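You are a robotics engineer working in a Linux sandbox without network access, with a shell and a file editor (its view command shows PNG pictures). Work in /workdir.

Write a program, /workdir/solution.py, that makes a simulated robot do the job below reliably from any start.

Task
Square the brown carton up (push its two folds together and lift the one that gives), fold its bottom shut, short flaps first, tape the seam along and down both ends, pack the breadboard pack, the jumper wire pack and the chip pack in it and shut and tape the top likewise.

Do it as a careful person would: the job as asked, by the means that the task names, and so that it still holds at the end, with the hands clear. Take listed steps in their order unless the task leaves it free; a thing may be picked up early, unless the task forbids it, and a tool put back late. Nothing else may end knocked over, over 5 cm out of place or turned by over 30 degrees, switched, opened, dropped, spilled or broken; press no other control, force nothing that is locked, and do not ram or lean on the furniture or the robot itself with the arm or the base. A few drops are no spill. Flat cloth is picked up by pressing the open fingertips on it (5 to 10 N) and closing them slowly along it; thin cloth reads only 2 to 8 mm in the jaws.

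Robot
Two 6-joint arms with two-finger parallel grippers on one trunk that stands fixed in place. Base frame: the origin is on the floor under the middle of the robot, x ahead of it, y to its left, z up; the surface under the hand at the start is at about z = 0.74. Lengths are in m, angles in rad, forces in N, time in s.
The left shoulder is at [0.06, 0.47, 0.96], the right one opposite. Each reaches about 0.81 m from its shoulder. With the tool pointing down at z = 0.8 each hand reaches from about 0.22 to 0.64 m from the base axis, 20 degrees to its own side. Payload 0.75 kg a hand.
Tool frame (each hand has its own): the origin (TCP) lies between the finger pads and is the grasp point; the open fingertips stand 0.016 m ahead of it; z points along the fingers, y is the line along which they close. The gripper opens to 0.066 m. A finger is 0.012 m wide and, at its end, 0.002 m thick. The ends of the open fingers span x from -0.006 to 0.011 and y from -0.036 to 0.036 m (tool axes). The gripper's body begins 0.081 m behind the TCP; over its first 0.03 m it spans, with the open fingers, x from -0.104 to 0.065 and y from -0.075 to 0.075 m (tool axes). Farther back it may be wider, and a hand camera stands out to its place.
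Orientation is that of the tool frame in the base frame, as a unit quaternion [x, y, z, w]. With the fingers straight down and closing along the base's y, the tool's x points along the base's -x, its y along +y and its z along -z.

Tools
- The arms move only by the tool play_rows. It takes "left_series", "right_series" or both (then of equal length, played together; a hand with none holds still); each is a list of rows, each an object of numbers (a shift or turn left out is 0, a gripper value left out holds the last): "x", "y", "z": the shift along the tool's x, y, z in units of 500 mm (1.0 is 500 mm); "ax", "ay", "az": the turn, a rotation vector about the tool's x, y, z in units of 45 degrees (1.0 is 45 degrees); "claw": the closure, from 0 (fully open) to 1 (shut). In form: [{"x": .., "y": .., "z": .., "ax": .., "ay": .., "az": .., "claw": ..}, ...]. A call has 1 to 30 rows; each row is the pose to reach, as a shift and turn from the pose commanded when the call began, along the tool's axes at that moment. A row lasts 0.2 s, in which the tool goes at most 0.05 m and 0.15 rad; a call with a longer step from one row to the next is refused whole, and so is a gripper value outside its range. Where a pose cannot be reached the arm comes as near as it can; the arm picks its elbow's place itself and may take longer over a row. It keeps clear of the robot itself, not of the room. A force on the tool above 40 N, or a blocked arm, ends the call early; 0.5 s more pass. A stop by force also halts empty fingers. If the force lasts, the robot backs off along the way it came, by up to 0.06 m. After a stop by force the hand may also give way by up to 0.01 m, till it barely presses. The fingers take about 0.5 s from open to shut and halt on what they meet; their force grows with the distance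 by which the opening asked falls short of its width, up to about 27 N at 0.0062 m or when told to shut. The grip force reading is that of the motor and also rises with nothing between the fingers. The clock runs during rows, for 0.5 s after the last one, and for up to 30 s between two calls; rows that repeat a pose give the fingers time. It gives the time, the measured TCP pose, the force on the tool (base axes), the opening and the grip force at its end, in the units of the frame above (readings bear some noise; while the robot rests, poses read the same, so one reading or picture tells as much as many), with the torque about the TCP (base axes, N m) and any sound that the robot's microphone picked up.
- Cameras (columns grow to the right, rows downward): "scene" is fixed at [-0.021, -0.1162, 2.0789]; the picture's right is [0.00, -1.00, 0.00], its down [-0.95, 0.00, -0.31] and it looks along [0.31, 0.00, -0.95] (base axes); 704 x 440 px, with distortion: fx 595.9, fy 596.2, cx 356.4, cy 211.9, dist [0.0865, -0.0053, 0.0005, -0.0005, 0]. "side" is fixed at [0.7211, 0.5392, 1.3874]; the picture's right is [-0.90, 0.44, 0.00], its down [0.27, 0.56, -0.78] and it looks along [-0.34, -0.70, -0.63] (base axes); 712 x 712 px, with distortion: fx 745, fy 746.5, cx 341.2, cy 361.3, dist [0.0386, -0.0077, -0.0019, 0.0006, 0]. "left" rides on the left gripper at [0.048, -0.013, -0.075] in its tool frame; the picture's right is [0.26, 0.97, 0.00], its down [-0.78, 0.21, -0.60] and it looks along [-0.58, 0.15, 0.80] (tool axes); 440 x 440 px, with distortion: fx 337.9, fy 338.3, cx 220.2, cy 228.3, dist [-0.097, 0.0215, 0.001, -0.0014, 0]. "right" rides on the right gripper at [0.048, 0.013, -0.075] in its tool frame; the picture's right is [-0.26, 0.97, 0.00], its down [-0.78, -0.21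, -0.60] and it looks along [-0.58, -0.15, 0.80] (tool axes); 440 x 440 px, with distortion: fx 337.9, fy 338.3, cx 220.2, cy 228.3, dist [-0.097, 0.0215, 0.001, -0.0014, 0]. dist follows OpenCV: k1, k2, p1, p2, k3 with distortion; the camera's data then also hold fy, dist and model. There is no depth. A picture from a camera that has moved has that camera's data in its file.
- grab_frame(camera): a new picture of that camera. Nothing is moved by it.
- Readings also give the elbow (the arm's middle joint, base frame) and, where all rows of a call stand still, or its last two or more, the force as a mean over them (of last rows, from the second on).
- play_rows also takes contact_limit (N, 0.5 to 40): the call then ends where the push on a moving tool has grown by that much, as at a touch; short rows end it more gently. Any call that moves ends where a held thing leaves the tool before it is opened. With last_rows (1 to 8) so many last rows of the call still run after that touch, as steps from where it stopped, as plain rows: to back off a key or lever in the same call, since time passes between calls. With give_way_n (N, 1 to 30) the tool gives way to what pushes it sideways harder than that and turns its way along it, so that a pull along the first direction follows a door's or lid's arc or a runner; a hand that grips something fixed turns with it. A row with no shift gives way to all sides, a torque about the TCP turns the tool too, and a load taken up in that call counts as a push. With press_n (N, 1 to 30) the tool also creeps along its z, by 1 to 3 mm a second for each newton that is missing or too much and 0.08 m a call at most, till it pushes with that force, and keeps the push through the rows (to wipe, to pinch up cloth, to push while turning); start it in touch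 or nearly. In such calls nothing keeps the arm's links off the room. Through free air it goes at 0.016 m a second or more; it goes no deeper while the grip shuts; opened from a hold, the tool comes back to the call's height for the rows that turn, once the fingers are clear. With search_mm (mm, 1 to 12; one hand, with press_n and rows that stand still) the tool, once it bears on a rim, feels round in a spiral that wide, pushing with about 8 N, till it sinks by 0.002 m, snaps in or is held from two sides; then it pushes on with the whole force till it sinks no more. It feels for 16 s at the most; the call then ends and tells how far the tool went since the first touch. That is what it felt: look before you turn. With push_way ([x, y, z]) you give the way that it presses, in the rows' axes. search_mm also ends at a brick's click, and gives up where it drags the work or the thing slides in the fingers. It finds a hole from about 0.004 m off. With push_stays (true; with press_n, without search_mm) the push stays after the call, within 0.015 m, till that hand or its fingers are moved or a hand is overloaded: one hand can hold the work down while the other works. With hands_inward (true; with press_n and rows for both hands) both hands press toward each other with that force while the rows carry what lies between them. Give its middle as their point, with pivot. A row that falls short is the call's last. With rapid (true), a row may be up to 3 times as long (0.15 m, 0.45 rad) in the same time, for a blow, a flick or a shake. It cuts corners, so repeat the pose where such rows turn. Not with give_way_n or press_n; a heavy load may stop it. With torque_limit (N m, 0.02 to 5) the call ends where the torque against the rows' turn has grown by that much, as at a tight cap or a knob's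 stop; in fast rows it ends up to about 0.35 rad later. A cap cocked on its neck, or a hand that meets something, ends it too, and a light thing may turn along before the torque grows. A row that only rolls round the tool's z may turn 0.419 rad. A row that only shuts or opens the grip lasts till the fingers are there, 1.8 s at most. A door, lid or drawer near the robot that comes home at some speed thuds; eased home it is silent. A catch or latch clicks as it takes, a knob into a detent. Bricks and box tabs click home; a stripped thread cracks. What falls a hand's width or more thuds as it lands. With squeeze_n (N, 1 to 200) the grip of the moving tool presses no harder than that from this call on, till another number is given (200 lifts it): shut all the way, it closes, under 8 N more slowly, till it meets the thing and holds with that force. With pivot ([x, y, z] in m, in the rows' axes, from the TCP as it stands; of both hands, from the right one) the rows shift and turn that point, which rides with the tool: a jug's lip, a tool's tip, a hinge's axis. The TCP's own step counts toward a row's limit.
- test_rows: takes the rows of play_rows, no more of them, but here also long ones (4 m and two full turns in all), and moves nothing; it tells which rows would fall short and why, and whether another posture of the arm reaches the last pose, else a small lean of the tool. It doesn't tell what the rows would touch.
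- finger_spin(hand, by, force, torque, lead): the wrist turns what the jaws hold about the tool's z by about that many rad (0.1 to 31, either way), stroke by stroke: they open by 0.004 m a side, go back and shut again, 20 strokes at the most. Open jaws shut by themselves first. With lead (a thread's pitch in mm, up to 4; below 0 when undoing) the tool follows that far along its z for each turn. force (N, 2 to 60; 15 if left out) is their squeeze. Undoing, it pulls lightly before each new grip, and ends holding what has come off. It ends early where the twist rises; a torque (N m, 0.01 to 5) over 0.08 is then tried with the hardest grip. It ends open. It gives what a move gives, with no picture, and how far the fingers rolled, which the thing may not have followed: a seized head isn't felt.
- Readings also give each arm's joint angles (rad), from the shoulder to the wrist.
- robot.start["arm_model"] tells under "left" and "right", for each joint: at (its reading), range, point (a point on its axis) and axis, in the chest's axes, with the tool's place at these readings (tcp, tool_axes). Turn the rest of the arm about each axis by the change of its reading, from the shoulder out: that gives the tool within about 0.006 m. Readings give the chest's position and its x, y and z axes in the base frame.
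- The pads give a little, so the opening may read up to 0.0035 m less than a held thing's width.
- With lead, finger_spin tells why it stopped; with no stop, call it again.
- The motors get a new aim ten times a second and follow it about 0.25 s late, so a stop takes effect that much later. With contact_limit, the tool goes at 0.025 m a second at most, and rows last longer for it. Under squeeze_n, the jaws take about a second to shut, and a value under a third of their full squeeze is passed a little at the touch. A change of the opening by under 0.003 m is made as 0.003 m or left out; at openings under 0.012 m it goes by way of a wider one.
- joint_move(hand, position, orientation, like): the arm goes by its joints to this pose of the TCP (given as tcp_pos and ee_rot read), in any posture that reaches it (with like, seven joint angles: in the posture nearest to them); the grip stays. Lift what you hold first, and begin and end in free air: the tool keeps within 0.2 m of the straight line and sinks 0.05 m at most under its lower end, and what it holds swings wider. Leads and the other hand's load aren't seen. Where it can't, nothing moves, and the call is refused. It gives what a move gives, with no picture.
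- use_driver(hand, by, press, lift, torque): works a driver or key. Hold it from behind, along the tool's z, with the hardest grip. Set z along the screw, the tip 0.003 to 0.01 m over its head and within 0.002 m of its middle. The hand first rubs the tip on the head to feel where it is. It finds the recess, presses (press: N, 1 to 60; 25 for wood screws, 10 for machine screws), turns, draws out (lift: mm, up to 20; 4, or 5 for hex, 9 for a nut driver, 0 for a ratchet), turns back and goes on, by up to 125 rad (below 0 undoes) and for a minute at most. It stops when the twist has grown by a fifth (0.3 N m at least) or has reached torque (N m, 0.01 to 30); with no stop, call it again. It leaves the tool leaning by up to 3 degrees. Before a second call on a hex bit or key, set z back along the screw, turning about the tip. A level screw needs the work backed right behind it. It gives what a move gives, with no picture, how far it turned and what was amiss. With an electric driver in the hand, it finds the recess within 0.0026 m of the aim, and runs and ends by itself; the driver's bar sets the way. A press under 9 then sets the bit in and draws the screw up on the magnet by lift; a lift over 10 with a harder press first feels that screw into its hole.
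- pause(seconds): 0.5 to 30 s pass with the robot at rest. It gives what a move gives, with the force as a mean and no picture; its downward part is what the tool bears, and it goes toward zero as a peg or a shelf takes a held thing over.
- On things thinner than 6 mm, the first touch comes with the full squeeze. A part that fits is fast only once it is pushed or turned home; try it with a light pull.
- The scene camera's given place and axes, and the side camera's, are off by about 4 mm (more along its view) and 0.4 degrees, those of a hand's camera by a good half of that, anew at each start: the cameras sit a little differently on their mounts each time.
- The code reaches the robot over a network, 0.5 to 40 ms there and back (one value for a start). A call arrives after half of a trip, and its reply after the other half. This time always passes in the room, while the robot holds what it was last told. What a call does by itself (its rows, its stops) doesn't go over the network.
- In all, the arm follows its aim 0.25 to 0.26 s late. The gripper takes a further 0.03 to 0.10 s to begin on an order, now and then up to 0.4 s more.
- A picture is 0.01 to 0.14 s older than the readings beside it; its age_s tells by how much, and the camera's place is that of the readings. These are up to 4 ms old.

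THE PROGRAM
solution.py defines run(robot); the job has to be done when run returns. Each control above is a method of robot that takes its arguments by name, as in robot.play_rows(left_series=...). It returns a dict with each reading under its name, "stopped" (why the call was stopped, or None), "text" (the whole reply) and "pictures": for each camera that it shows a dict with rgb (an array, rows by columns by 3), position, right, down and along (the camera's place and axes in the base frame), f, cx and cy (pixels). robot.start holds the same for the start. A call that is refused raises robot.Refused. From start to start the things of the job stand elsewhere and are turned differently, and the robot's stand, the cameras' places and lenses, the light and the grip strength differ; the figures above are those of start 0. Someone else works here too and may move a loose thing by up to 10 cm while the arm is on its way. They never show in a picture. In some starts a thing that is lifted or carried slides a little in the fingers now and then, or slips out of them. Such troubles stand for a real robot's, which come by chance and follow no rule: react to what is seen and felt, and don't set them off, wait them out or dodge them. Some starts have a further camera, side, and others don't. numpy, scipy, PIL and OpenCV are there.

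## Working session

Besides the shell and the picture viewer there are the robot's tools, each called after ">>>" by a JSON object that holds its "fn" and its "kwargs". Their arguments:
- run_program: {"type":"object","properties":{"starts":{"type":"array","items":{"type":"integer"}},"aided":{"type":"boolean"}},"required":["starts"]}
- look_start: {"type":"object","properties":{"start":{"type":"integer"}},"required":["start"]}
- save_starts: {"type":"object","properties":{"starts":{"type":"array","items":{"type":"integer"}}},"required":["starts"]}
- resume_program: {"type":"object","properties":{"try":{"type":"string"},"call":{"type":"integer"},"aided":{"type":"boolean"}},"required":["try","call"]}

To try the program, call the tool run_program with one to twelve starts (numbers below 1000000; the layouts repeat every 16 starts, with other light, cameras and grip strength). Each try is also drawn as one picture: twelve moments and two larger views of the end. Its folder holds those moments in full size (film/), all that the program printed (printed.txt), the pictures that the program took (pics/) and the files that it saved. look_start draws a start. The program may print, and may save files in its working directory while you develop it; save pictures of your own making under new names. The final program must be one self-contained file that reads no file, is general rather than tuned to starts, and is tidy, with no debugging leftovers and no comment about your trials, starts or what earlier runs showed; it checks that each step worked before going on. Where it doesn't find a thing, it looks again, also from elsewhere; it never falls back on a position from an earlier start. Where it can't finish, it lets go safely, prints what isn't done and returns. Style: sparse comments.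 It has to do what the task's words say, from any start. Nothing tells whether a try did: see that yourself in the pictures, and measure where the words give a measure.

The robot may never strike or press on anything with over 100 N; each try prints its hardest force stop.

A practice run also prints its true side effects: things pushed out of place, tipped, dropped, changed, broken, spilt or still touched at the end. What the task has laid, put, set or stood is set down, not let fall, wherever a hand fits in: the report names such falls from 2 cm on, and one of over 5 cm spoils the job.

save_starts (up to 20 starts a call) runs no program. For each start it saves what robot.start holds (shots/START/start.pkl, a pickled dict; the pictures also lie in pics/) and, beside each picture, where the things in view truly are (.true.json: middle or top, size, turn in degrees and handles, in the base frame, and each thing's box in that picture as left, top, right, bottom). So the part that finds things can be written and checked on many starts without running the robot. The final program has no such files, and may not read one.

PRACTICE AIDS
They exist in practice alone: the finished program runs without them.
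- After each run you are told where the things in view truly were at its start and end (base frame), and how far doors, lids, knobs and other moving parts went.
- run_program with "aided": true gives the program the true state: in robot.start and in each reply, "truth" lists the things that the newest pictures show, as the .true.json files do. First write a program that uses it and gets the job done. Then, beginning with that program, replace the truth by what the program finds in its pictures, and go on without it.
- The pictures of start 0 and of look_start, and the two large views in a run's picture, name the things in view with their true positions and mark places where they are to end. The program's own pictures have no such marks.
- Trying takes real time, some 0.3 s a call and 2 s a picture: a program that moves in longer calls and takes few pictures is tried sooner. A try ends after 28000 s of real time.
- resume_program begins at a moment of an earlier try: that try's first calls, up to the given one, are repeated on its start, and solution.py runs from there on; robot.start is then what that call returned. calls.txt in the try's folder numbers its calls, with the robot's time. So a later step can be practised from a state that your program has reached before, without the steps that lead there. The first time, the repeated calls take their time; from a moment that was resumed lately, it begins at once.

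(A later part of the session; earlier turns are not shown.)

```bash
cd /workdir && wc -l p/*.py && cat p/o_tape.py
```

```text
  137 p/a_geo.py
  269 p/b_arms.py
  249 p/c_eye.py
  198 p/d_look.py
  199 p/e_packs.py
  262 p/m_job.py
   98 p/n_flaps.py
  271 p/o_tape.py
  152 p/q_job.py
  113 p/z_dev.py
 1948 total


# Handling the tape gun

GUN_TOOL = Ry(-38) @ DOWN
NOSE, ROLLER_RADIUS = V(0.104, -0.0597, 0.029), 0.0125
ROLLER = GUN_TOOL.T @ (NOSE + V(0.0843, 0.027, -0.026))
GUN_TAPE = np.array([disc(0, 0, 0.054), np.r_[disc(*NOSE[:2], ROLLER_RADIUS)[:-2], disc(0, 0, 0.054)[8:10]]])
GUN_WEIGHT, GUN_HIGH = UP * 4.5, (V(0.38, -0.42, 1.06), Rz(20) @ GUN_TOOL)
GUN_AT, GUN_TURN_AT = Gun(0.46, -0.46, 10), Gun(0.45, -0.45, 25)


def off_ground(points, room):
    return (points[:, 2] > np.where(points[:, 0] < 0.195, PLATFORM, TABLE) + room).all()


class GunHandling(Folding):
    gun_home, gun_taken = None, False

    def find_gun(self):
        """The gun, or None unless two views agree that it lies flat."""
        with suppress(Unseen):
            gun = self.search("tape gun", self.spot_gun, ["right"])
            x, y, z = gun.c - gun.W[:, 0] * 0.04
            for q in self.vantages("right", V(np.clip(x, 0.3, 0.55), max(y, -0.5), z), (0.3, 0.26))[:1]:
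                self.peer("right", q)
            closer, agree = gun.refitted([self.look("right")], 0.005)
            if agree > (60 if gun.apart(closer)[0] < 0.006 else 150):
                return closer
            self.rest(["right"])

    def followed(self, poses, bend):
        """As many of the poses as the right hand can pass through, clear of the wall, the platform and the carton."""
        R, last = self.right, None
        for k, (p, axes) in enumerate(poses):
            q, points = R.posture(p, axes, bend), p + HAND_POINTS @ axes.T
            body = points[HAND_POINTS[:, 2] < -0.05]
            easy = R.margin(q) > 0.06 and q[2] > 0.5 and abs(q[3]) < 2.2 and abs(q[4]) > 0.22 and (not k or np.abs(q - last).max() < 0.8)
            clear = p[0] > 0.25 and body[:, 1].min() > self.table_edge - 0.015 and off_ground(body, 0.01)
            if not (easy and clear) or self.carton.holds(points, 0.01).any():
                return poses[:k]
            last = q
        return poses

    def over_gun(self, gun, height):
        """The hand pitches up as far as needed to keep the wrist from going straight."""
        p, R = gun.grip()
        for pitch in np.arange(0, 1 + 400 * height):
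            q = self.right.posture(p + UP * height, R @ Ry(-pitch))
            if q is None or q[4] > 0.35:
                break
        return p + UP * height, R @ Ry(-pitch)

    def can_take(self, gun):
        return len(self.followed([self.over_gun(gun, height) for height in (0.045, 0.03, 0.012, 0)], -1)) == 4

    def gun_spot(self):
        return self.gun_home if self.gun_home and self.can_take(self.gun_home) else GUN_AT

    def shut_on_gun(self, gun):
        self.go({"right": (None, None, 1)}, hold=5)
        if not 0.018 < self.right.width < 0.036:
            raise Trouble("the fingers missed the tape gun")
        self.gun_home = self.gun_home or gun

    def lay_out_gun(self, goal, good):
        """However the gun has come to rest, work it toward the goal till it lies as is good."""
        for _ in range(9):
            gun = self.find_gun() or self.find_gun()
            if gun is None:
                self.nudge_gun()
            elif gun.side < 0:
                self.turn_gun(gun) if gun.near(GUN_TURN_AT) else self.move_gun(gun, GUN_TURN_AT)
            elif good(gun):
                return gun
            else:
                self.move_gun(gun, goal)
        raise Trouble("the tape gun does not lie as it should")

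    def take_gun(self):
        gun = self.lay_out_gun(self.gun_spot(), self.can_take)
        self.swing({"right": GUN_HIGH})
        self.swing({"right": (*self.over_gun(gun, 0.045), 0)}, bend=-1)
        again, agree = gun.refitted([self.look(), self.look("right")])
        if agree < 30 or gun.apart(again)[0] > 0.006:
            raise Trouble("the tape gun has been moved")
        self.steer({"right": self.over_gun(gun, 0.012)})
        self.steer({"right": self.over_gun(gun, 0)}, step=0.006)
        self.settle(["right"], 0.001)
        self.shut_on_gun(gun)
        self.gun_taken, self.gun_width = True, self.right.width
        self.steer({"right": self.over_gun(gun, 0.045)}, brace={"right": GUN_WEIGHT})
        self.swing({"right": GUN_HIGH})
        self.right.use(ROLLER)

    def holds_gun(self):
        self.gun_taken &= self.right.width > 0.004
        return self.gun_taken

    def return_gun(self):
        R, spot = self.right, self.gun_spot()
        R.use(np.zeros(3))
        self.swing({"right": GUN_HIGH})
        self.swing({"right": self.over_gun(spot, 0.045)}, bend=-1)
        for height in (0.035, 0.025, 0.016, 0.008, 0.001):
            self.steer({"right": self.over_gun(spot, height)}, brace={"right": GUN_WEIGHT})
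            if R.push[2] < -8:
                break
        R.relax()
        self.gun_taken = False
        self.go({"right": (None, None, 0)}, hold=3)
        self.go({"right": self.over_gun(spot, 0.055)})
        self.rest(["right"])

    def move_gun(self, gun, goal):
        """Draw the lying gun toward the goal, as far as one grasp allows."""
        if abs(gun.apart(goal)[1]) > 60:
            goal = GUN_AT
        ways = []
        for lean, pitch, spin, bend in product((0, 15, -15, 30, -30), (-10, 10, -38, -55), (0, 180), (1, -1)):
            poses = [gun.toward(goal, part).grip(0.105, pitch, lean, spin) for part in np.linspace(0, 1, 13)]
            p, R = poses[0]
            ways.append((self.followed([(p + UP * 0.04 - R[:, 2] * 0.04, R), (p + UP * 0.04, R)] + poses, bend), bend))
        poses, bend = max(ways, key=lambda way: len(way[0]))
        if len(poses) < 5:
            return self.nudge_gun()
        self.swing({"right": (*poses[0], 0.25)}, bend=bend)
        for pose in poses[1:3]:
            self.steer({"right": pose}, step=0.01)
        self.shut_on_gun(gun)
        self.go({"right": [(p + UP * 0.002, R) for p, R in poses[3:]]}, 0.012)
        self.steer({"right": ()})
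        self.go({"right": (None, None, 0.25)}, hold=3)
        self.go({"right": (self.right.at + UP * 0.04,)}, 0.015)
        self.rest(["right"])

    def turn_gun(self, gun):
        """Lift the gun by its tail till it hangs, spin it round, and lay it down nose first."""
        (tail, R), ahead = gun.grip(0.165, 0, 0, 180), gun.W[:, 0]
        arc = lambda angle: tail + 0.28 * (UP * sin(angle) + ahead * (1 - cos(angle)))
        self.swing({"right": (tail + UP * 0.05, R, 0.25)})
        self.steer({"right": (tail + UP * 0.012,)})
        self.steer({"right": (tail,)}, step=0.006)
        self.shut_on_gun(gun)
        self.go({"right": [(arc(20),), (arc(40),), (arc(55),), (arc(55) + UP * 0.08,)]}, 0.015)
        self.swing({"right": (self.right.at, gun.W @ DOWN)})
        self.go({"right": (None, gun.W @ Ry(-45) @ DOWN)})
        self.go({"right": [(arc(angle), gun.W @ Ry(-0.8 * angle) @ DOWN) for angle in (55, 40, 20, 2)]}, 0.015)
        self.go({"right": (None, None, 0.25)}, hold=3)
        self.go({"right": (tail + UP * 0.08,)})
        self.rest(["right"])

    def nudge_gun(self):
        """Feel along the line of sight for the gun's roll, press on it and draw it aside, so that it falls flat."""
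        self.rest(["right"])
        roll, ray, handle = self.search("tape gun", self.spot_roll, ["right"])
        toward, across = capped((GUN_AT.c - roll) * (1, 1, 0) / 0.1, 1), np.cross(UP, handle)
        aside = unit(toward + across * np.copysign(1, across @ toward))
        line = [roll + UP * 0.03 + ray * (z - roll[2] - 0.03) / ray[2] for z in np.arange(1.04, 0.765, -0.02)]
        passed = lambda R, way: self.followed([(p - R[:, 2] * 0.016, R) for p in way], 1)
        R = max((Rx(lean) @ Ry(pitch) @ DOWN @ Rz(spin) for lean, pitch, spin in product((0, -15, -30, -45), (-10, -30), (0, 90, -90))),
                key=lambda R: len(passed(R, line)))
        last = len(passed(R, line)) - 1
        if last < 4:
            raise Trouble("the tape gun is out of reach")
        first = 6 * (last > 8)
        self.right.use(V(0, 0, 0.016))
        self.swing({"right": (line[0], R, 1)})
        self.steer({"right": (line[first],)})
        self.feel(["right"], ray, 4.0, np.linalg.norm(line[last] - line[first]), 0.005)
        way = [self.right.pos + aside * 0.02 * k for k in range(5)]
        for p in way[:len(passed(R, way))]:
            self.steer({"right": (p,)}, {"right": -UP * 8}, step=0.008, by_force=False)
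        self.right.relax()
        self.go({"right": (V(*self.right.at[:2], 1.04),)})
        self.rest(["right"])


# Taping

WALL, TAPE_AT = ENDS + ROLLER_RADIUS, V(0.34, -0.135, 38)


class Taping(GunHandling):
    def roller_pose(self, box, u, z, lean):
        """The gun over the seam, leaning back by `lean` or as far as there is room; z counts from the shut flaps."""
        at, R = box.at(u, 0.003 * (u > 0.08), z + 0.002), box.W @ np.column_stack([-UP, -Y, -X]) @ Rz(lean) @ GUN_TOOL
        q, points = self.right.posture(at - R @ ROLLER, R, -1), at + (HAND_POINTS - ROLLER) @ R.T
        if lean > 50 and not (self.right.margin(q) > 0.1 and q[2] > 0.55 and off_ground(points, 0.012)):
            return self.roller_pose(box, u, z, lean - 2)
        return at, R

    def roll(self, box, u, z, lean, ahead=0.0, down=0.0, step=0.008):
        """Move the roller, pressing with these forces; tells whether the tape was heard to take.
        A gun that pries the jaws apart has its roller off its place, which is made up for."""
        before, (at, R) = self.heard.count("rip"), self.roller_pose(box, u, z, lean)
        pried = np.clip(self.right.width - self.gun_width, 0, 0.0025)
        at = at + pried * (5 * box.v + 11 * (box.u if down else UP))
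        self.steer({"right": (at, R)}, brace={"right": GUN_WEIGHT + box.u * ahead - UP * down}, step=step)
        if not self.holds_gun():
            raise Trouble("the tape gun has slipped out")
        return self.heard.count("rip") > before

    def run_wall(self, box, side, lean, heights):
        """Press on an end wall till the tape is heard to take, and roll along it."""
        for depth in np.arange(-0.004, 0.011, 0.002):
            if self.roll(box, side * (WALL - depth), heights[0], lean, -side * 4.5):
                break
        for z in heights[1:]:
            self.roll(box, side * (WALL - depth - 0.001), z, lean, -side * 4.5)

    def lift_off(self, way):
        """The left hand rises clear of the flaps before it goes its way, or it would drag the carton along."""
        self.left.relax()
        self.go({"left": (self.left.at + UP * 0.013,)}, 0.005)
        self.go({"left": (self.left.at + way,)}, 0.015)

    def hold_aside(self, box):
        """The left hand leaves the seam and holds the carton by the far flap."""
        L = self.left
        self.lift_off(UP * 0.016 + box.u * 0.06)
        L.use(V(0.011, 0, 0.016))
        spot = box.at(0.05, 0.05, 0.005)
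        self.swing({"left": (spot + UP * 0.03, box.W @ Rz(-65) @ leaning("left", 45) @ Rz(90), 1)})
        self.steer({"left": (spot + UP * 0.006,)})
        self.steer({"left": (spot,)}, {"left": -UP * 16}, by_force=False)

    def find_roller(self):
        """The gun may have slid in the fingers. A little is made up for."""
        R, view = self.right, self.look()
        axes = R.axes @ GUN_TOOL.T
        placed = lambda points, pitch, slide: R.tcp - axes[:, 0] * 0.05 + (points + V(0.1343 + slide, 0.027, -0.026)) @ (axes @ Ry(pitch)).T
        fits = [fitted([view], lambda *pose: {"roll": placed(GUN_TAPE, *pose)}, (pitch, 0), (8, 0.008), 0.03) for pitch in range(0, 60, 12)]
        (pitch, slide), agree = max(fits, key=lambda fit: fit[1])
        if agree < 50:
            return
        if abs(pitch) > 7 or abs(slide) > 0.015:
            raise Trouble("the tape gun has slid in the fingers")
        R.use((placed(NOSE, pitch, slide) - R.tcp) @ R.axes)

    def start_strip(self, box):
        """Fetch the gun and run the tape up the right end. The gun points at the wall, so that it can't pry the jaws."""
        self.take_gun()
        self.swing({"right": self.roller_pose(box, -WALL - 0.04, 0.07, -45)})
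        self.find_roller()
        self.roll(box, -WALL - 0.025, -0.047, -52, step=0.02)
        self.roll(box, -WALL - 0.008, -0.047, -52)
        self.run_wall(box, -1, -52, (-0.046, -0.034, -0.02, -0.006))
        return True

    def end_strip(self, box):
        """Run the tape along the seam and down the left end, cut it, and put the gun back."""
        self.roll(box, -WALL, 0.024, -28)
        self.bend_over("right", *self.roller_pose(box, 0.004 - ENDS, 0.026, 20), -1)
        self.roll(box, 0.014 - ENDS, 0.022, 19)
        self.roll(box, 0.014 - ENDS, ROLLER_RADIUS, 18, 1, 6)
        self.roll(box, -0.045, ROLLER_RADIUS, 14, 1, 7)
        self.hold_aside(box)
        self.roll(box, 0.03, ROLLER_RADIUS, 12, 2, 7)
        self.roll(box, ENDS - 0.008, ROLLER_RADIUS, 14, 2, 7)
        self.roll(box, WALL + 0.004, 0.016, 50, 1)
        self.roll(box, WALL + 0.01, 0, 82)
        self.roll(box, WALL + 0.008, -0.009, 82)
        self.run_wall(box, 1, 82, (-0.01, -0.02, -0.032, -0.046))
        self.roll(box, WALL + 0.014, -0.038, 66)
        for z, lean, step in ((-0.02, 54, 0.006), (0.02, 36, 0.009), (0.07, 15, 0.012)):
            self.roll(box, WALL + 0.028, z, lean, step=step)
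        self.roll(box, -0.04, 0.1, 15, step=0.025)
        self.lift_off(UP * 0.035 + box.u * 0.09 + box.v * 0.07)
        self.rest(["left"])
        self.return_gun()
```

```bash
cd /workdir && cat p/b_arms.py
```

```text
# Moving the arms

SAG = V(0, -0.0135, -0.0095, 0, 0, 0)
RUB = 0.85 * V(0.0027, 0.0115, 0.0095, 0.0035, 0.0035, 0.003)
STIFF = V(70, 225, 225, 70, 130, 9)


class Trouble(Exception):
    pass


class Unseen(Trouble):
    pass


def capped(v, most):
    return v * min(1.0, most / max(np.linalg.norm(v), 1e-9))


class Arm:
    """What one arm is to do: its point `tip` (tool axes) belongs at `at`, turned as `R`, and pushes with `press`.
    `lead` and `twist` are small corrections learnt from the readings."""

    def __init__(self, side, reply):
        self.side = side
        self.offsets, self.base, self.tip = np.zeros(6), np.zeros(3), np.zeros(3)
        self.read(reply)
        self.restart(self.q)

    def restart(self, q):
        self.goal, self.drift = q, np.zeros(6)
        self.cmd, self.aim = fk(self.side, q - self.offsets), self.fk(q)
        self.at, self.R = self.aim[0] + self.aim[1] @ self.tip, self.aim[1]
        self.lead, self.twist, self.press, self.pressed = np.zeros((4, 3))
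        self.yields = False

    def read(self, reply):
        h = self.side
        told = joints_of(reply, h)
        self.q = told + self.offsets
        self.tcp, self.axes = self.fk(self.q)
        self.tcp = self.tcp + reply[h + "_tcp_pos"] - fk(h, told)[0]
        self.push = -V(*reply[h + "_contact_force"])
        self.width, self.grip = reply[h + "_width"], reply[h + "_grip_force"]

    def fk(self, q):
        p, R = fk(self.side, q)
        return p + self.base, R

    def posture(self, p, R, bend=1):
        return posture(self.side, p - self.base, R, bend)

    def margin(self, q):
        return -9.0 if q is None else min(margin(q), margin(q - self.offsets))

    @property
    def pos(self):
        return self.tcp + self.axes @ self.tip

    def use(self, tip):
        self.at = self.at + self.R @ (tip - self.tip)
        self.lead = self.lead + (rv(self.twist) - np.eye(3)) @ self.R @ (tip - self.tip)
        self.tip = tip

    def pose(self):
        """The TCP's pose; where the arm is too short, the hand leans toward the shoulder."""
        at, R = self.at + self.lead, rv(self.twist) @ self.R
        for _ in range(50):
            hand = R @ (self.tip + UP * HAND)
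            back = SHOULDER[self.side] + self.base - at + hand
            if np.linalg.norm(back) < REACH:
                break
            R = rv(unit(np.cross(back, hand)) * 0.005) @ R
        return at - R @ self.tip, R

    def sweep(self, q0, q1, n):
        """Postures from q0 to q1 in which the tool doesn't dip; the wrist skips its straight position in one step."""
        lowest, straight, way = min(fk(self.side, q)[0][2] for q in (q0, q1)), self.offsets[4], [q0]
        for q in np.linspace(q0, q1, n + 1)[1:]:
            p, R = fk(self.side, q)
            raised = ik(self.side, V(*p[:2], max(p[2], lowest)), R, q)
            q = q if raised is None else np.r_[raised[:3], q[3:]]
            bent = np.copysign(0.065, q[4] - straight)
            q[4] = straight + max(q[4] - straight, bent, key=abs)
            if bent * (way[-1][4] - straight) < 0:
                way += [np.r_[way[-1][:4], straight + side * bent, way[-1][5]] for side in (-1, 1)]
            way.append(q)
        return way[1:]

    def holding(self, q, at):
        """The posture with the wrist of q that has the tip at this place."""
        for _ in range(6):
            axes, points, p, R = chain(self.side, q)
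            tip = p + R @ self.tip
            q = q + np.r_[np.linalg.solve(np.cross(axes, tip - points)[:3].T, at - self.base - tip), 0, 0, 0]
        return q

    def order(self, p, R, press):
        """The command that brings the soft joints to this pose against sag, friction and the push."""
        q = ik(self.side, p - self.base, R, self.goal)
        if self.margin(q) < 0.03 or np.abs(q - self.goal).max() > 0.9:
            raise Trouble(f"the {self.side} arm cannot reach {np.round(p, 3)}")
        self.drift = np.clip(self.drift + (q - self.goal) / 0.002, -1, 1)
        self.goal, self.aim, self.pressed = q, (p, R), press
        axes, points = chain(self.side, q)[:2]
        bend = np.cross(axes, p - self.base + R @ self.tip - points) @ press / STIFF
        return fk(self.side, q - self.offsets + SAG + RUB * self.drift + bend)

    def trim(self, by_force=True, gain=0.7, most=0.007):
        """Correct by the last reading: by the place, and along the push by the force."""
        miss, along = self.at - self.pos, np.zeros(3)
        if self.yields:
            way = unit(self.press)
            lack = ((self.pressed - self.push) @ way) * (0.0017 - 0.0011 * way[2] ** 2) * by_force
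            along = way * np.clip(self.lead @ way + gain * np.clip(lack, -0.012, 0.012), -0.03, 0.03)
            self.lead, miss = self.lead - way * (self.lead @ way), miss - way * (miss @ way)
        self.lead = along + capped(self.lead + gain * miss, most)
        self.twist = capped(self.twist + gain * rlog(self.R @ self.axes.T), 0.04)

    def rebase(self):
        """Take the place reached as the aim, with the command unchanged."""
        self.lead, self.at = self.lead + self.at - self.pos, self.pos

    def relax(self):
        self.at = self.pos
        self.lead, self.twist, self.press = np.zeros((3, 3))


class Arms:
    def __init__(self, robot):
        self.robot = robot
        self.arm = {h: Arm(h, robot.start) for h in HANDS}
        self.left, self.right = self.arm["left"], self.arm["right"]
        self.heard = ""

    def take(self, reply):
        self.reply = reply
        self.heard += reply.get("heard") or ""
        for a in self.arm.values():
            a.read(reply)

    def play(self, paths, **options):
        """paths: hand -> one (position, axes, claw) for each row."""
        n = max(map(len, paths.values()))
        trial = {h: copy.copy(self.arm[h]) for h in paths}
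        orders = {h: [] for h in paths}
        for k in range(n):
            legs, parts = {}, 1
            for h, a in trial.items():
                p, R, claw = paths[h][min(k, len(paths[h]) - 1)]
                (p0, R0), a.cmd = a.cmd, a.order(p, R, a.pressed + (a.press - a.pressed) / min(n - k, max(3 - k, 1)))
                legs[h] = (p0, R0, a.cmd[0] - p0, rlog(R0.T @ a.cmd[1]), claw)
                parts = max(parts, math.ceil(np.linalg.norm(legs[h][2]) / 0.048), math.ceil(np.linalg.norm(legs[h][3]) / 0.145))
            for h, (p0, R0, shift, spin, claw) in legs.items():
                orders[h] += [(p0 + shift * s, R0 @ rv(spin * s), claw) for s in np.arange(1, parts + 1) / parts]
        n = max(map(len, orders.values()))
        for i in range(0, n, 30):
            series = {}
            for h, path in orders.items():
                a = self.arm[h]
                p0, R0 = a.cmd
                rows = series[h + "_series"] = []
                for p, R, claw in path[i:i + 30]:
                    step = np.r_[R0.T @ (p - p0) / 0.5, rlog(R0.T @ R) / (math.pi / 4)]
                    rows.append(dict(zip(("x", "y", "z", "ax", "ay", "az"), map(float, step))))
                    if claw is not None:
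                        rows[-1]["claw"] = float(claw)
                a.cmd, a.goal, a.aim, a.drift, a.pressed = (p, R), trial[h].goal, trial[h].aim, trial[h].drift, trial[h].pressed
            self.take(self.robot.play_rows(**series, **options))
            if self.reply["stopped"] or "out of reach" in self.reply["text"]:
                for h in HANDS if self.reply["stopped"] else paths:
                    self.arm[h].restart(self.arm[h].q)
                raise Trouble(f"a move was stopped: {self.reply['stopped'] or 'out of reach'}")
        for h in paths:
            a = self.arm[h]
            if np.abs(a.q - a.goal).max() > 1:
                a.restart(a.q)
                raise Trouble(f"the {h} arm did not follow")

    def go(self, ways, step=0.035, hold=0, **options):
        """ways: hand -> waypoint or list of them, each (place, axes, claw); None keeps. Hands go in step."""
        ways = {h: w if isinstance(w, list) else [w] for h, w in ways.items()}
        paths = {h: [] for h in ways}
        last = {h: self.arm[h].aim for h in ways}
        for k in range(max(map(len, ways.values()))):
            legs, n = {}, 1
            for h, way in ways.items():
                a = self.arm[h]
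                at, R, claw = (*way[min(k, len(way) - 1)], None, None, None)[:3]
                a.at, a.R = a.at if at is None else at, a.R if R is None else R
                (p0, R0), (p1, R1) = last[h], a.pose()
                legs[h] = (p0 + R0 @ a.tip, p1 + R1 @ a.tip, R0, rlog(R0.T @ R1), claw)
                far = max(np.linalg.norm(p1 - p0), np.linalg.norm(legs[h][1] - legs[h][0]))
                n = max(n, math.ceil(far / step), math.ceil(np.linalg.norm(legs[h][3]) / min(0.11, 6 * step)))
                last[h] = (p1, R1)
            for h, (t0, t1, R0, spin, claw) in legs.items():
                for s in np.arange(1, n + 1) / n:
                    R = R0 @ rv(spin * s)
                    paths[h].append((t0 + (t1 - t0) * s - R @ self.arm[h].tip, R, claw))
        self.play({h: path + path[-1:] * hold for h, path in paths.items()}, **options)

    def steer(self, ways, push={}, brace={}, step=0.02, by_force=True, **options):
        """Like go, after a correction by the last reading. push: hand -> force that it is to keep up,
        brace: hand -> force that it is to bear in its place."""
        for h in ways:
            a = self.arm[h]
            a.press, a.yields = push.get(h, brace.get(h, np.zeros(3))), h in push
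            a.trim(by_force)
        self.go(ways, step, **options)

    def settle(self, hands=HANDS, within=0.0015, push={}, tries=4):
        for _ in range(tries):
            off = []
            for h in hands:
                a = self.arm[h]
                miss = a.at - a.pos
                if h in push:
                    way = unit(push[h])
                    miss += way * ((np.linalg.norm(push[h]) - a.push @ way) * 0.0008 - miss @ way)
                off.append(np.linalg.norm(miss))
            if max(off) < within:
                return
            self.steer({h: () for h in hands}, push)

    def feel(self, hands, way=-UP, force=5.0, far=0.04, step=0.003):
        """Creep on till each hand bears on something; gives the places, None for no touch."""
        rest = {h: self.arm[h].push @ way for h in hands}
        found = {}
        for _ in range(math.ceil(far / step)):
            self.go({h: (self.arm[h].at + way * step,) for h in hands if h not in found})
            found.update({h: self.arm[h].pos for h in hands if h not in found and self.arm[h].push @ way > rest[h] + force})
            if len(found) == len(hands):
                break
        return {h: found.get(h) for h in hands}

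    def swing(self, goals, hold=0, bend=1):
        """Go by the joints through free air. goals: hand -> (place, axes, claw)."""
        spans, n = {}, 1
        for h, goal in goals.items():
            a = self.arm[h]
            a.relax()
            a.at, a.R, claw = (*goal, None)[:3]
            q1 = a.posture(*a.pose(), bend)
            if a.margin(q1) < 0.03:
                raise Trouble(f"the {h} arm cannot reach {np.round(a.at, 3)}")
            q0 = a.goal
            spans[h] = (q0, q1, claw)
            poses = [fk(h, q0 + (q1 - q0) * s) for s in np.linspace(0, 1, 21)]
            for (p0, R0), (p1, R1) in zip(poses, poses[1:]):
                n = max(n, math.ceil(20 * np.linalg.norm(p1 - p0) / 0.04), math.ceil(20 * np.linalg.norm(rlog(R0.T @ R1)) / 0.12))
        paths = {h: [(*self.arm[h].fk(q), claw) for q in self.arm[h].sweep(q0, q1, n)] for h, (q0, q1, claw) in spans.items()}
        self.play({h: path + path[-1:] * hold for h, path in paths.items()})

    def bend_over(self, h, at, R, bend):
        """Bend the wrist over to its other side, while the tip goes straight to its new place."""
        a = self.arm[h]
        way = a.sweep(a.goal, a.posture(at - R @ a.tip, R, bend), 16)
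        self.play({h: [(*a.fk(a.holding(q, tip)), None) for q, tip in zip(way, np.linspace(a.at, at, len(way)))]})
        a.at, a.R = at, R

    def travel(self, h, q):
        """A joint move, which also sets the commanded pose anew."""
        a, s = self.arm[h], -SIDE[h]
        told = q - a.offsets
        p, R = fk(h, told)
        like = V(s * told[0], told[1], 0, told[2], s * told[3], told[4], s * told[5])
        self.take(self.robot.joint_move(hand=h, position=p.tolist(), orientation=Rot.from_matrix(R).as_quat().tolist(),
                                        like=like.tolist()))
        a.restart(q)
```

```bash
cd /workdir && cat p/q_job.py && cat p/z_dev.py && cat dev/x5.py dev/x6.py dev/x8.py && cat mk
```

```text
# The job

class Job(Taping):
    def retreat(self, hands=HANDS):
        """Draw the hands back from the work, and lay down what they still carry."""
        loaded = {h: holds() for h, holds in (("right", self.holds_gun), ("left", self.holds_pack)) if h in hands}
        for h in loaded:
            a = self.arm[h]
            a.relax()
            a.R = a.axes
            with suppress(Trouble):
                if not loaded[h] and 0.001 < a.width < 0.06:
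                    self.go({h: (None, None, max(0.0, 0.6 - a.width / 0.066))}, hold=3)
                self.go({h: (a.at + 0.045 * (UP if a.R[2, 2] < -0.77 else -a.R[:, 2]),)}, 0.012)
                while a.at[2] < 1.0:
                    self.go({h: (a.at + UP * 0.05,)}, 0.02)
        for h in reversed(loaded):
            a, pose = self.arm[h], GUN_HIGH if h == "right" and loaded[h] else (REST[h], DOWN)
            a.use(np.zeros(3))
            try:
                self.travel(h, a.posture(*pose))
            except self.robot.Refused:
                self.swing({h: pose})
                self.travel(h, a.posture(*pose))
        if loaded.get("left"):
            self.lay_aside()
        if loaded.get("right"):
            self.return_gun()
        self.carried = None
        self.rest(hands)

    def attempt(self, act, *arguments, hands=HANDS):
        try:
            return act(*arguments)
        except (Trouble, self.robot.Refused) as trouble:
            print(f"Trying again: {trouble}.")
        for _ in range(3):
            with suppress(Trouble, self.robot.Refused):
                return self.retreat(hands)
        raise Trouble("the hands could not be drawn back")

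    def until(self, act, done, ends, failure, tries=4):
        """Act on the carton till a look at it shows that done. ends: which way up it may be afterwards."""
        for _ in range(tries):
            self.attempt(act, self.carton)
            self.carton = self.attempt(self.find_carton, ends) or self.find_carton(ends)
            if done(self.carton):
                return
        raise Trouble(failure)

    def prepare(self):
        for h in HANDS:
            self.travel(h, posture(h, REST[h], DOWN))
        self.calibrate()
        self.table_edge = min(-0.62, np.percentile(GRID[self.look().plan("table", TABLE)][:, 1], 0.2))

    def clear_table(self):
        """Set the packs aside on the bench, as the carton needs the table."""
        self.spots = dict(zip(reversed(PACKS), self.bench_spots()))
        self.rest()
        self.things = {name: self.search(name, partial(self.spot_pack, name), ["left"]) for name in PACKS}
        for _ in range(14):
            waiting = [pack for pack in self.things.values() if pack.ground < BENCH - 0.01]
            if not waiting:
                return self.rest()
            name = min(waiting, key=lambda pack: (self.way_aside(pack) is None, np.linalg.norm(pack.middle - SHOULDER["left"]))).name
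            self.attempt(self.set_aside, name)
            self.things[name] = self.find_pack(name)
        raise Trouble("the packs could not be set aside")

    def square_up(self):
        self.carton = None
        self.until(lambda tube: self.square(), lambda tube: tube.shear > 65, ["side"], "the carton does not open", 5)

    def stand_up(self):
        self.until(self.stand, lambda carton: carton.end == "bottom", ["side", "bottom"], "the carton does not stand up")

    def fold(self):
        def fold_short(box):
            self.shift(box.c[0], np.clip(box.c[1], -0.09, 0.02), 0)
            self.fold_short(self.carton)

        self.until(fold_short, lambda box: min(box.flaps[1::2]) > 50, [self.carton.end], "the short flaps do not stay down")

    def seal(self, box):
        """Shut the long flaps, unless tape holds them already, and lay one strip."""
        goal = Box(box.end, *TAPE_AT)
        if box.tape[:8].sum() > 1:
            if np.linalg.norm(box.c - goal.c) > 0.02 or abs(box.yaw - goal.yaw) > 4:
                return self.slide(box, goal)
            self.hold_aside(box)
        else:
            self.fold_long(box, goal)
            self.carton = box = self.examine(goal.c[:2], goal.yaw, [box.end], ["right"])
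            if min(box.flaps[::2]) < 70:
                raise Trouble("the long flaps are not held shut")
        holding = self.left.at, self.left.R
        for _ in range(5):
            if self.attempt(self.start_strip, box, hands=["right"]):
                return self.end_strip(box)
            self.hold_down(*holding)
        raise Trouble("the strip could not be begun")

    def close(self):
        self.gun_home, self.creased = None, set()
        self.until(self.seal, lambda box: box.tape.all(), [self.carton.end], "the tape does not cover the seam and both ends", 5)
        for _ in range(3):
            if self.attempt(self.lay_out_gun, self.gun_home, self.gun_home.near):
                return self.rest()
        raise Trouble("the tape gun is not back in its place")

    def shift(self, x, y, yaw):
        end = self.carton.end
        there = lambda box: abs(box.c[1] - y) < 0.02 and abs(box.yaw - yaw) < 7
        if not there(self.carton):
            self.until(lambda box: self.slide(box, Box(end, x, y, yaw)), there, [end], "the carton does not slide")

    def turn_over(self):
        def flip(box):
            self.shift(*TURN_AT, 0)
            self.flip(self.carton)

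        self.until(flip, lambda box: box.end == "top", ["top", "bottom"], "the carton does not turn over")

    def load(self):
        self.shift(*LOAD_AT)
        floor = TABLE + 2 * BOARD
        self.things["carton"] = Pack("carton", self.carton.c, self.carton.yaw, V(SHORT + 0.01, LONG + 0.01, 2 * HIGH))
        for name in PACKS:
            self.until(lambda box: self.stow(name, box, floor), lambda box: self.packed(name, box), ["top"], f"the {name} is not in the carton", 6)
            floor += self.things.pop(name).size[2]


STEPS = (("find the carton", Job.prepare), ("clear the table", Job.clear_table), ("square the carton up", Job.square_up),
         ("stand it bottom up", Job.stand_up), ("fold the short bottom flaps", Job.fold), ("shut and tape the bottom", Job.close),
         ("turn it over", Job.turn_over), ("pack the three packs", Job.load), ("fold the short top flaps", Job.fold),
         ("shut and tape the top", Job.close))


def run(robot):
    job = Job(robot)
    for k, (_, step) in enumerate(STEPS):
        try:
            step(job)
        except Exception as trouble:
            with suppress(Trouble, robot.Refused):
                job.retreat()
            print(f"Stopped: {trouble}. Not done: {', '.join(what for what, _ in STEPS[k:])}.")
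            return
    print("The carton is packed, shut and taped at both ends.")
import pickle as _pk, base64 as _b64, zlib as _z
np.set_printoptions(precision=4, suppress=True, linewidth=150)
LOG = []; MARKS = {}
def ff(v, k=1): return ','.join(f'{x*k:.0f}' for x in v)
class Done(Exception): pass
class Spy:
    def __init__(s, robot, n=0): s.r = robot; s.start = robot.start; s.Refused = robot.Refused; s.n = n; s.truth = robot.start.get('truth', []); s.job = None; s.last = robot.start
    def __getattr__(s, name):
        def call(**kw):
            r = getattr(s.r, name)(**kw); s.n += 1
            if 'truth' in r: s.truth = r['truth']
            if name == 'grab_frame': LOG.append(('pic', s.n, kw['camera'], {k: v for k, v in s.last.items() if k not in ('pictures', 'text')}, r['pictures'][kw['camera']], r.get('truth')))
            elif name != 'test_rows':
                s.last = r
                LOG.append(('move', {h: s.job.arm[h].cmd for h in HANDS}, {k: v for k, v in r.items() if k != 'pictures'}, s.n, {h: (a.at, a.R, a.tip) for h, a in s.job.arm.items()}))
                s.job.take(r); s.job.heard = s.job.heard[:len(s.job.heard) - len(r.get('heard') or '')]; mark(s.job, str(s.n))
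                if r.get('heard'): print(r['heard'].replace('rip', '~').replace(', ', ''), end='')
                if r['stopped']: print(f'STOP@{s.n}', r['stopped'][:70])
                for l in r.get('text', '').split('\n'):
                    if l and not l.startswith(('time_s', 'left_', 'right_', 'left joints', 'right joints', 'heard:', 'chest', 'stops so', 'stopped')): print(f'NOTE@{s.n}', l[:140])
            return r
        return call
def truth(J, cam=None):
    if cam: J.robot.grab_frame(camera=cam if cam != 'side' or 'side' in J.robot.start['pictures'] else 'scene')
    return {t['name'].replace('brown carton ', ''): t for t in J.robot.truth}
def tell(J, tag='', cam=None, hands=(), gun=False):
    T = truth(J, cam); s = f'<{tag}@{J.robot.n}> '
    for n, t in sorted(T.items()):
        k = ''.join(w[0] for w in n.split())
        if 'now' in t and (k == 'lw' or (k[-1] == 'f' and abs(t['now']) > 1.9) or (k == 'rw' and 'left wall' not in T)): s += f"{k}={t['now']:.0f} "
    for n in ('brown carton', 'red tape gun')[:1 + gun]:
        if n in T: s += f"| {ff(T[n]['centre'], 1000)} y{T[n].get('yaw'):.0f} t{T[n].get('tilt')} "
    for h in hands: a = J.arm[h]; s += f'| {h[0].upper()} {ff(a.pos, 1000)} e {ff(a.pos - a.at, 1000)} P {ff(a.push)} '
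    print(s); return T
def gtell(J, box, u, z, lean):
    T = truth(J); g = T.get('red tape gun'); R = J.right; s = f'<{u*1e3:.0f},{z*1e3:.0f},{lean}@{J.robot.n}>'; b = T.get('brown carton')
    if g and g['centre'][2] > 0.78:
        from scipy.optimize import least_squares
        c = V(*g['centre']); hd = V(*g['handles'][0]) - c; R0 = R.axes @ GUN_TOOL.T; y = math.radians(g['yaw'])
        def res(x):
            G = rv(x) @ R0
            return np.r_[(G @ V(-0.0935, -0.0175, 0) - hd) / 0.0005, (math.degrees(math.acos(np.clip(G[2, 2], -1, 1))) - g['tilt']) / 0.4, (G[1, 0] * math.cos(y) - G[0, 0] * math.sin(y)) / 0.01, x / 0.2]
        G = rv(least_squares(res, np.zeros(3)).x) @ R0
        s += ' ro ' + ff(box.W.T @ (c + G @ V(0.141, -0.05, 0) - box.at(0, 0, 0.002)), 1e3) + ' sl ' + ff(np.degrees(rlog(R0.T @ G)))
    s += f' e {ff(box.W.T @ (R.pos - R.at), 1e3)} P {ff(box.W.T @ R.push)} w{R.width*1e4-200:.0f}'
    if b and truebox(T) is not None: t = truebox(T); s += f' | {ff(box.W.T @ (t[:3] - box.c), 1e3)} {t[3]:.0f}'
    print(s)
def truebox(T):
    t = T.get('brown carton')
    if not t or t['centre'][2] < 0.77: return None
    yaw = wrapped(t['yaw'] + 90); up = t['centre'][2] < 0.83
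    sh = T.get('left wall', T.get('right wall', {'now': 88}))['now']
    return np.r_[V(*t['centre']) + Rz(yaw) @ V(0.072 * (-1 if up else 1), -0.07 * cos(sh), 0) + UP * HIGH / 2, yaw]
OUT = []; _print = print
def print(*a, end='\n'):
    OUT.append(' '.join(map(str, a)) + end)
    if 'Mock' in globals() and not (str(a[0])[:1] == '<' and ',' in str(a[0])[:8] or str(a[0])[:1] == '~'): _print(*a, end=end)
def after(name, f):
    old = getattr(Job, name)
    def new(J, *a, **k):
        r = old(J, *a, **k); f(J, r, *a); return r
    setattr(Job, name, new)
def _exam(J, b, *a):
    T = truth(J); t = T.get('brown carton'); tb = truebox(T) if b.end != 'side' else t and V(*t['centre'], t['yaw'] + 90)
    print(f'[{b.end}]', ff(b.c[:2], 1e3), f'y{b.yaw:.0f} s{b.shear:.0f}', ff(getattr(b, 'flaps', ())), 'T' + ''.join('.#'[int(t)] for t in getattr(b, 'tape', ())), 'err', tb is not None and ff((V(*b.c[:2], b.yaw) - tb[[0, 1, 3]]) * (1e3, 1e3, 1)), end=' '); tell(J)
def _pick(J, r, name, *a):
    t = truth(J).get(name); L = J.left; p = J.things[name]
    print(f'<pick@{J.robot.n}>', name[:4], ff(p.middle, 1e3), int(p.yaw), r and ff(J.carried[1][:2]), r and t and (ff(L.axes.T @ (V(*t['centre']) - L.tcp), 1e3), t['tilt']))
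after('examine', _exam); after('pick', _pick); after('pop', lambda J, *a: tell(J, 'pop', hands=HANDS))
after('roll', lambda J, r, *a: gtell(J, *a[:4])); after('drag', lambda J, r, m: print('drag', len(m), J.robot.n))
after('calibrate', lambda J, r: print('cal', *[ff(np.degrees(a.offsets)) for a in J.arm.values()]))
after('find_roller', lambda J, r: print('roller', ff(GUN_TOOL @ (J.right.tip - ROLLER), 1e3)))
_retreat = Job.retreat
def retreat(J, *a):
    import sys, traceback; e = sys.exc_info()[1] or sys.last_value
    print(f'!!@{J.robot.n}', str(e)[:70], e and [(f.name, f.lineno) for f in traceback.extract_tb(e.__traceback__)[1:] if f.name not in ('new', 'go', 'steer', 'play')]); _retreat(J, *a)
Job.retreat = retreat
def _init(e, *a): import sys; Exception.__init__(e, *a); sys.last_value = e
Trouble.__init__ = _init
import sys; sys.last_value = None
def _gun(J, g, *a):
    t = truth(J).get('red tape gun'); e = ''
    if t: e = f"true {ff(t['centre'], 1e3)} y{t['yaw']:.0f} t{t['tilt']} err {g and ff((g.c - g.W @ V(.0367, .0113 * g.side, 0) - t['centre'])[:2], 1e3)}"
    print(f'<gun@{J.robot.n}>', g and (ff(g.c[:2], 1e3), f'y{g.yaw:.0f} s{g.side}'), e)
after('find_gun', _gun); after('nudge_gun', lambda J, *a: print('nudged', J.robot.n)); after('move_gun', lambda J, *a: print('moved', J.robot.n)); after('turn_gun', lambda J, *a: print('turned', J.robot.n))
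STAGES = [(n, (lambda J, f=f: getattr(J, f.__name__)())) for n, (_, f) in zip('cal park square stand short close flip load short2 close2'.split(), STEPS)]
import io as _io
class _P(_pk.Pickler):
    def persistent_id(s, o): return o.__name__ if isinstance(o, type) and globals().get(o.__name__) is o and o.__module__ == Done.__module__ else None
class _U(_pk.Unpickler):
    def persistent_load(s, n): return globals()[n]
def mark(J, name):
    f = _io.BytesIO(); _P(f).dump({k: v for k, v in J.__dict__.items() if k not in ('robot',)} | {'reply': {k: v for k, v in getattr(J, 'reply', {}).items() if k != 'pictures'}})
    MARKS[name] = (J.robot.n, f.getvalue())
def devrun(robot, stages):
    spy = Spy(robot, RESUME[1] if RESUME else 0)
    if RESUME:
        J = Job.__new__(Job); J.__dict__.update(_U(_io.BytesIO(_z.decompress(_b64.b64decode(RESUME[2])))).load()); J.robot = spy
        names = [s[0] for s in stages]; stages = stages[names.index(RESUME[0]):]
    else: J = Job(spy)
    spy.job = J
    try:
        for name, f in stages:
            print('==', name, spy.n); mark(J, name); f(J)
        mark(J, 'end')
    except Done: print('gave up')
    except Exception as e:
        import traceback; print('EXC', repr(e)[:200], [(f.name, f.lineno) for f in traceback.extract_tb(e.__traceback__)[1:]], 'call', spy.n)
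    finally:
        open('dev.txt', 'w').write(''.join(OUT)); 'Mock' in globals() or _print(*[l[:150] for l in ''.join(OUT).splitlines() if '!!' in l or 'EXC' in l or 'NOTE' in l][:8], sep='\n')
        _pk.dump(LOG, open('log.pkl', 'wb')); _pk.dump(MARKS, open('marks.pkl', 'wb'))
def DBG(fits, cost, errors):
    f = sorted(fits, key=cost); print('   ', *[f"{ff(x.flaps) or int(x.shear)}:{cost(x):.0f}" for x in f[:4]], f'n{len(errors(f[0]))} {(np.abs(errors(f[0])) < 3).mean():.2f}')
UNTIL='close2'
def run(robot): devrun(robot,STAGES[:[n for n,f in STAGES].index(UNTIL)+1])
UNTIL='close'
def run(robot): devrun(robot,STAGES[:[n for n,f in STAGES].index(UNTIL)+1])
def strip(J):
    b=J.carton; J.start_strip(b); J.end_strip(b); J.find_carton([b.end])
def run(robot): devrun(robot,[('strip',strip)])
#!/usr/bin/env python3
# mk EXPERIMENT.py [RUN MARK [AS]]: build a dev solution.py, optionally resuming at a mark of a run
import sys,glob,pickle,base64,zlib
a=sys.argv[1:]; res=None
if len(a)>1:
    exec(open('/workdir/dev/rp.py').read()); R=rp(a[1]); n,st=pickle.load(open(R+'/marks.pkl','rb'))[a[2]]
    res=(a[-1],n,base64.b64encode(zlib.compress(st)).decode()); print('resume',R.split('/')[-1],n)
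s=''.join(open(f).read() for f in sorted(glob.glob('/workdir/p/*.py')))+f'RESUME={res!r}\n'+open(a[0]).read()
open('/workdir/solution.py','w').write(s)
```

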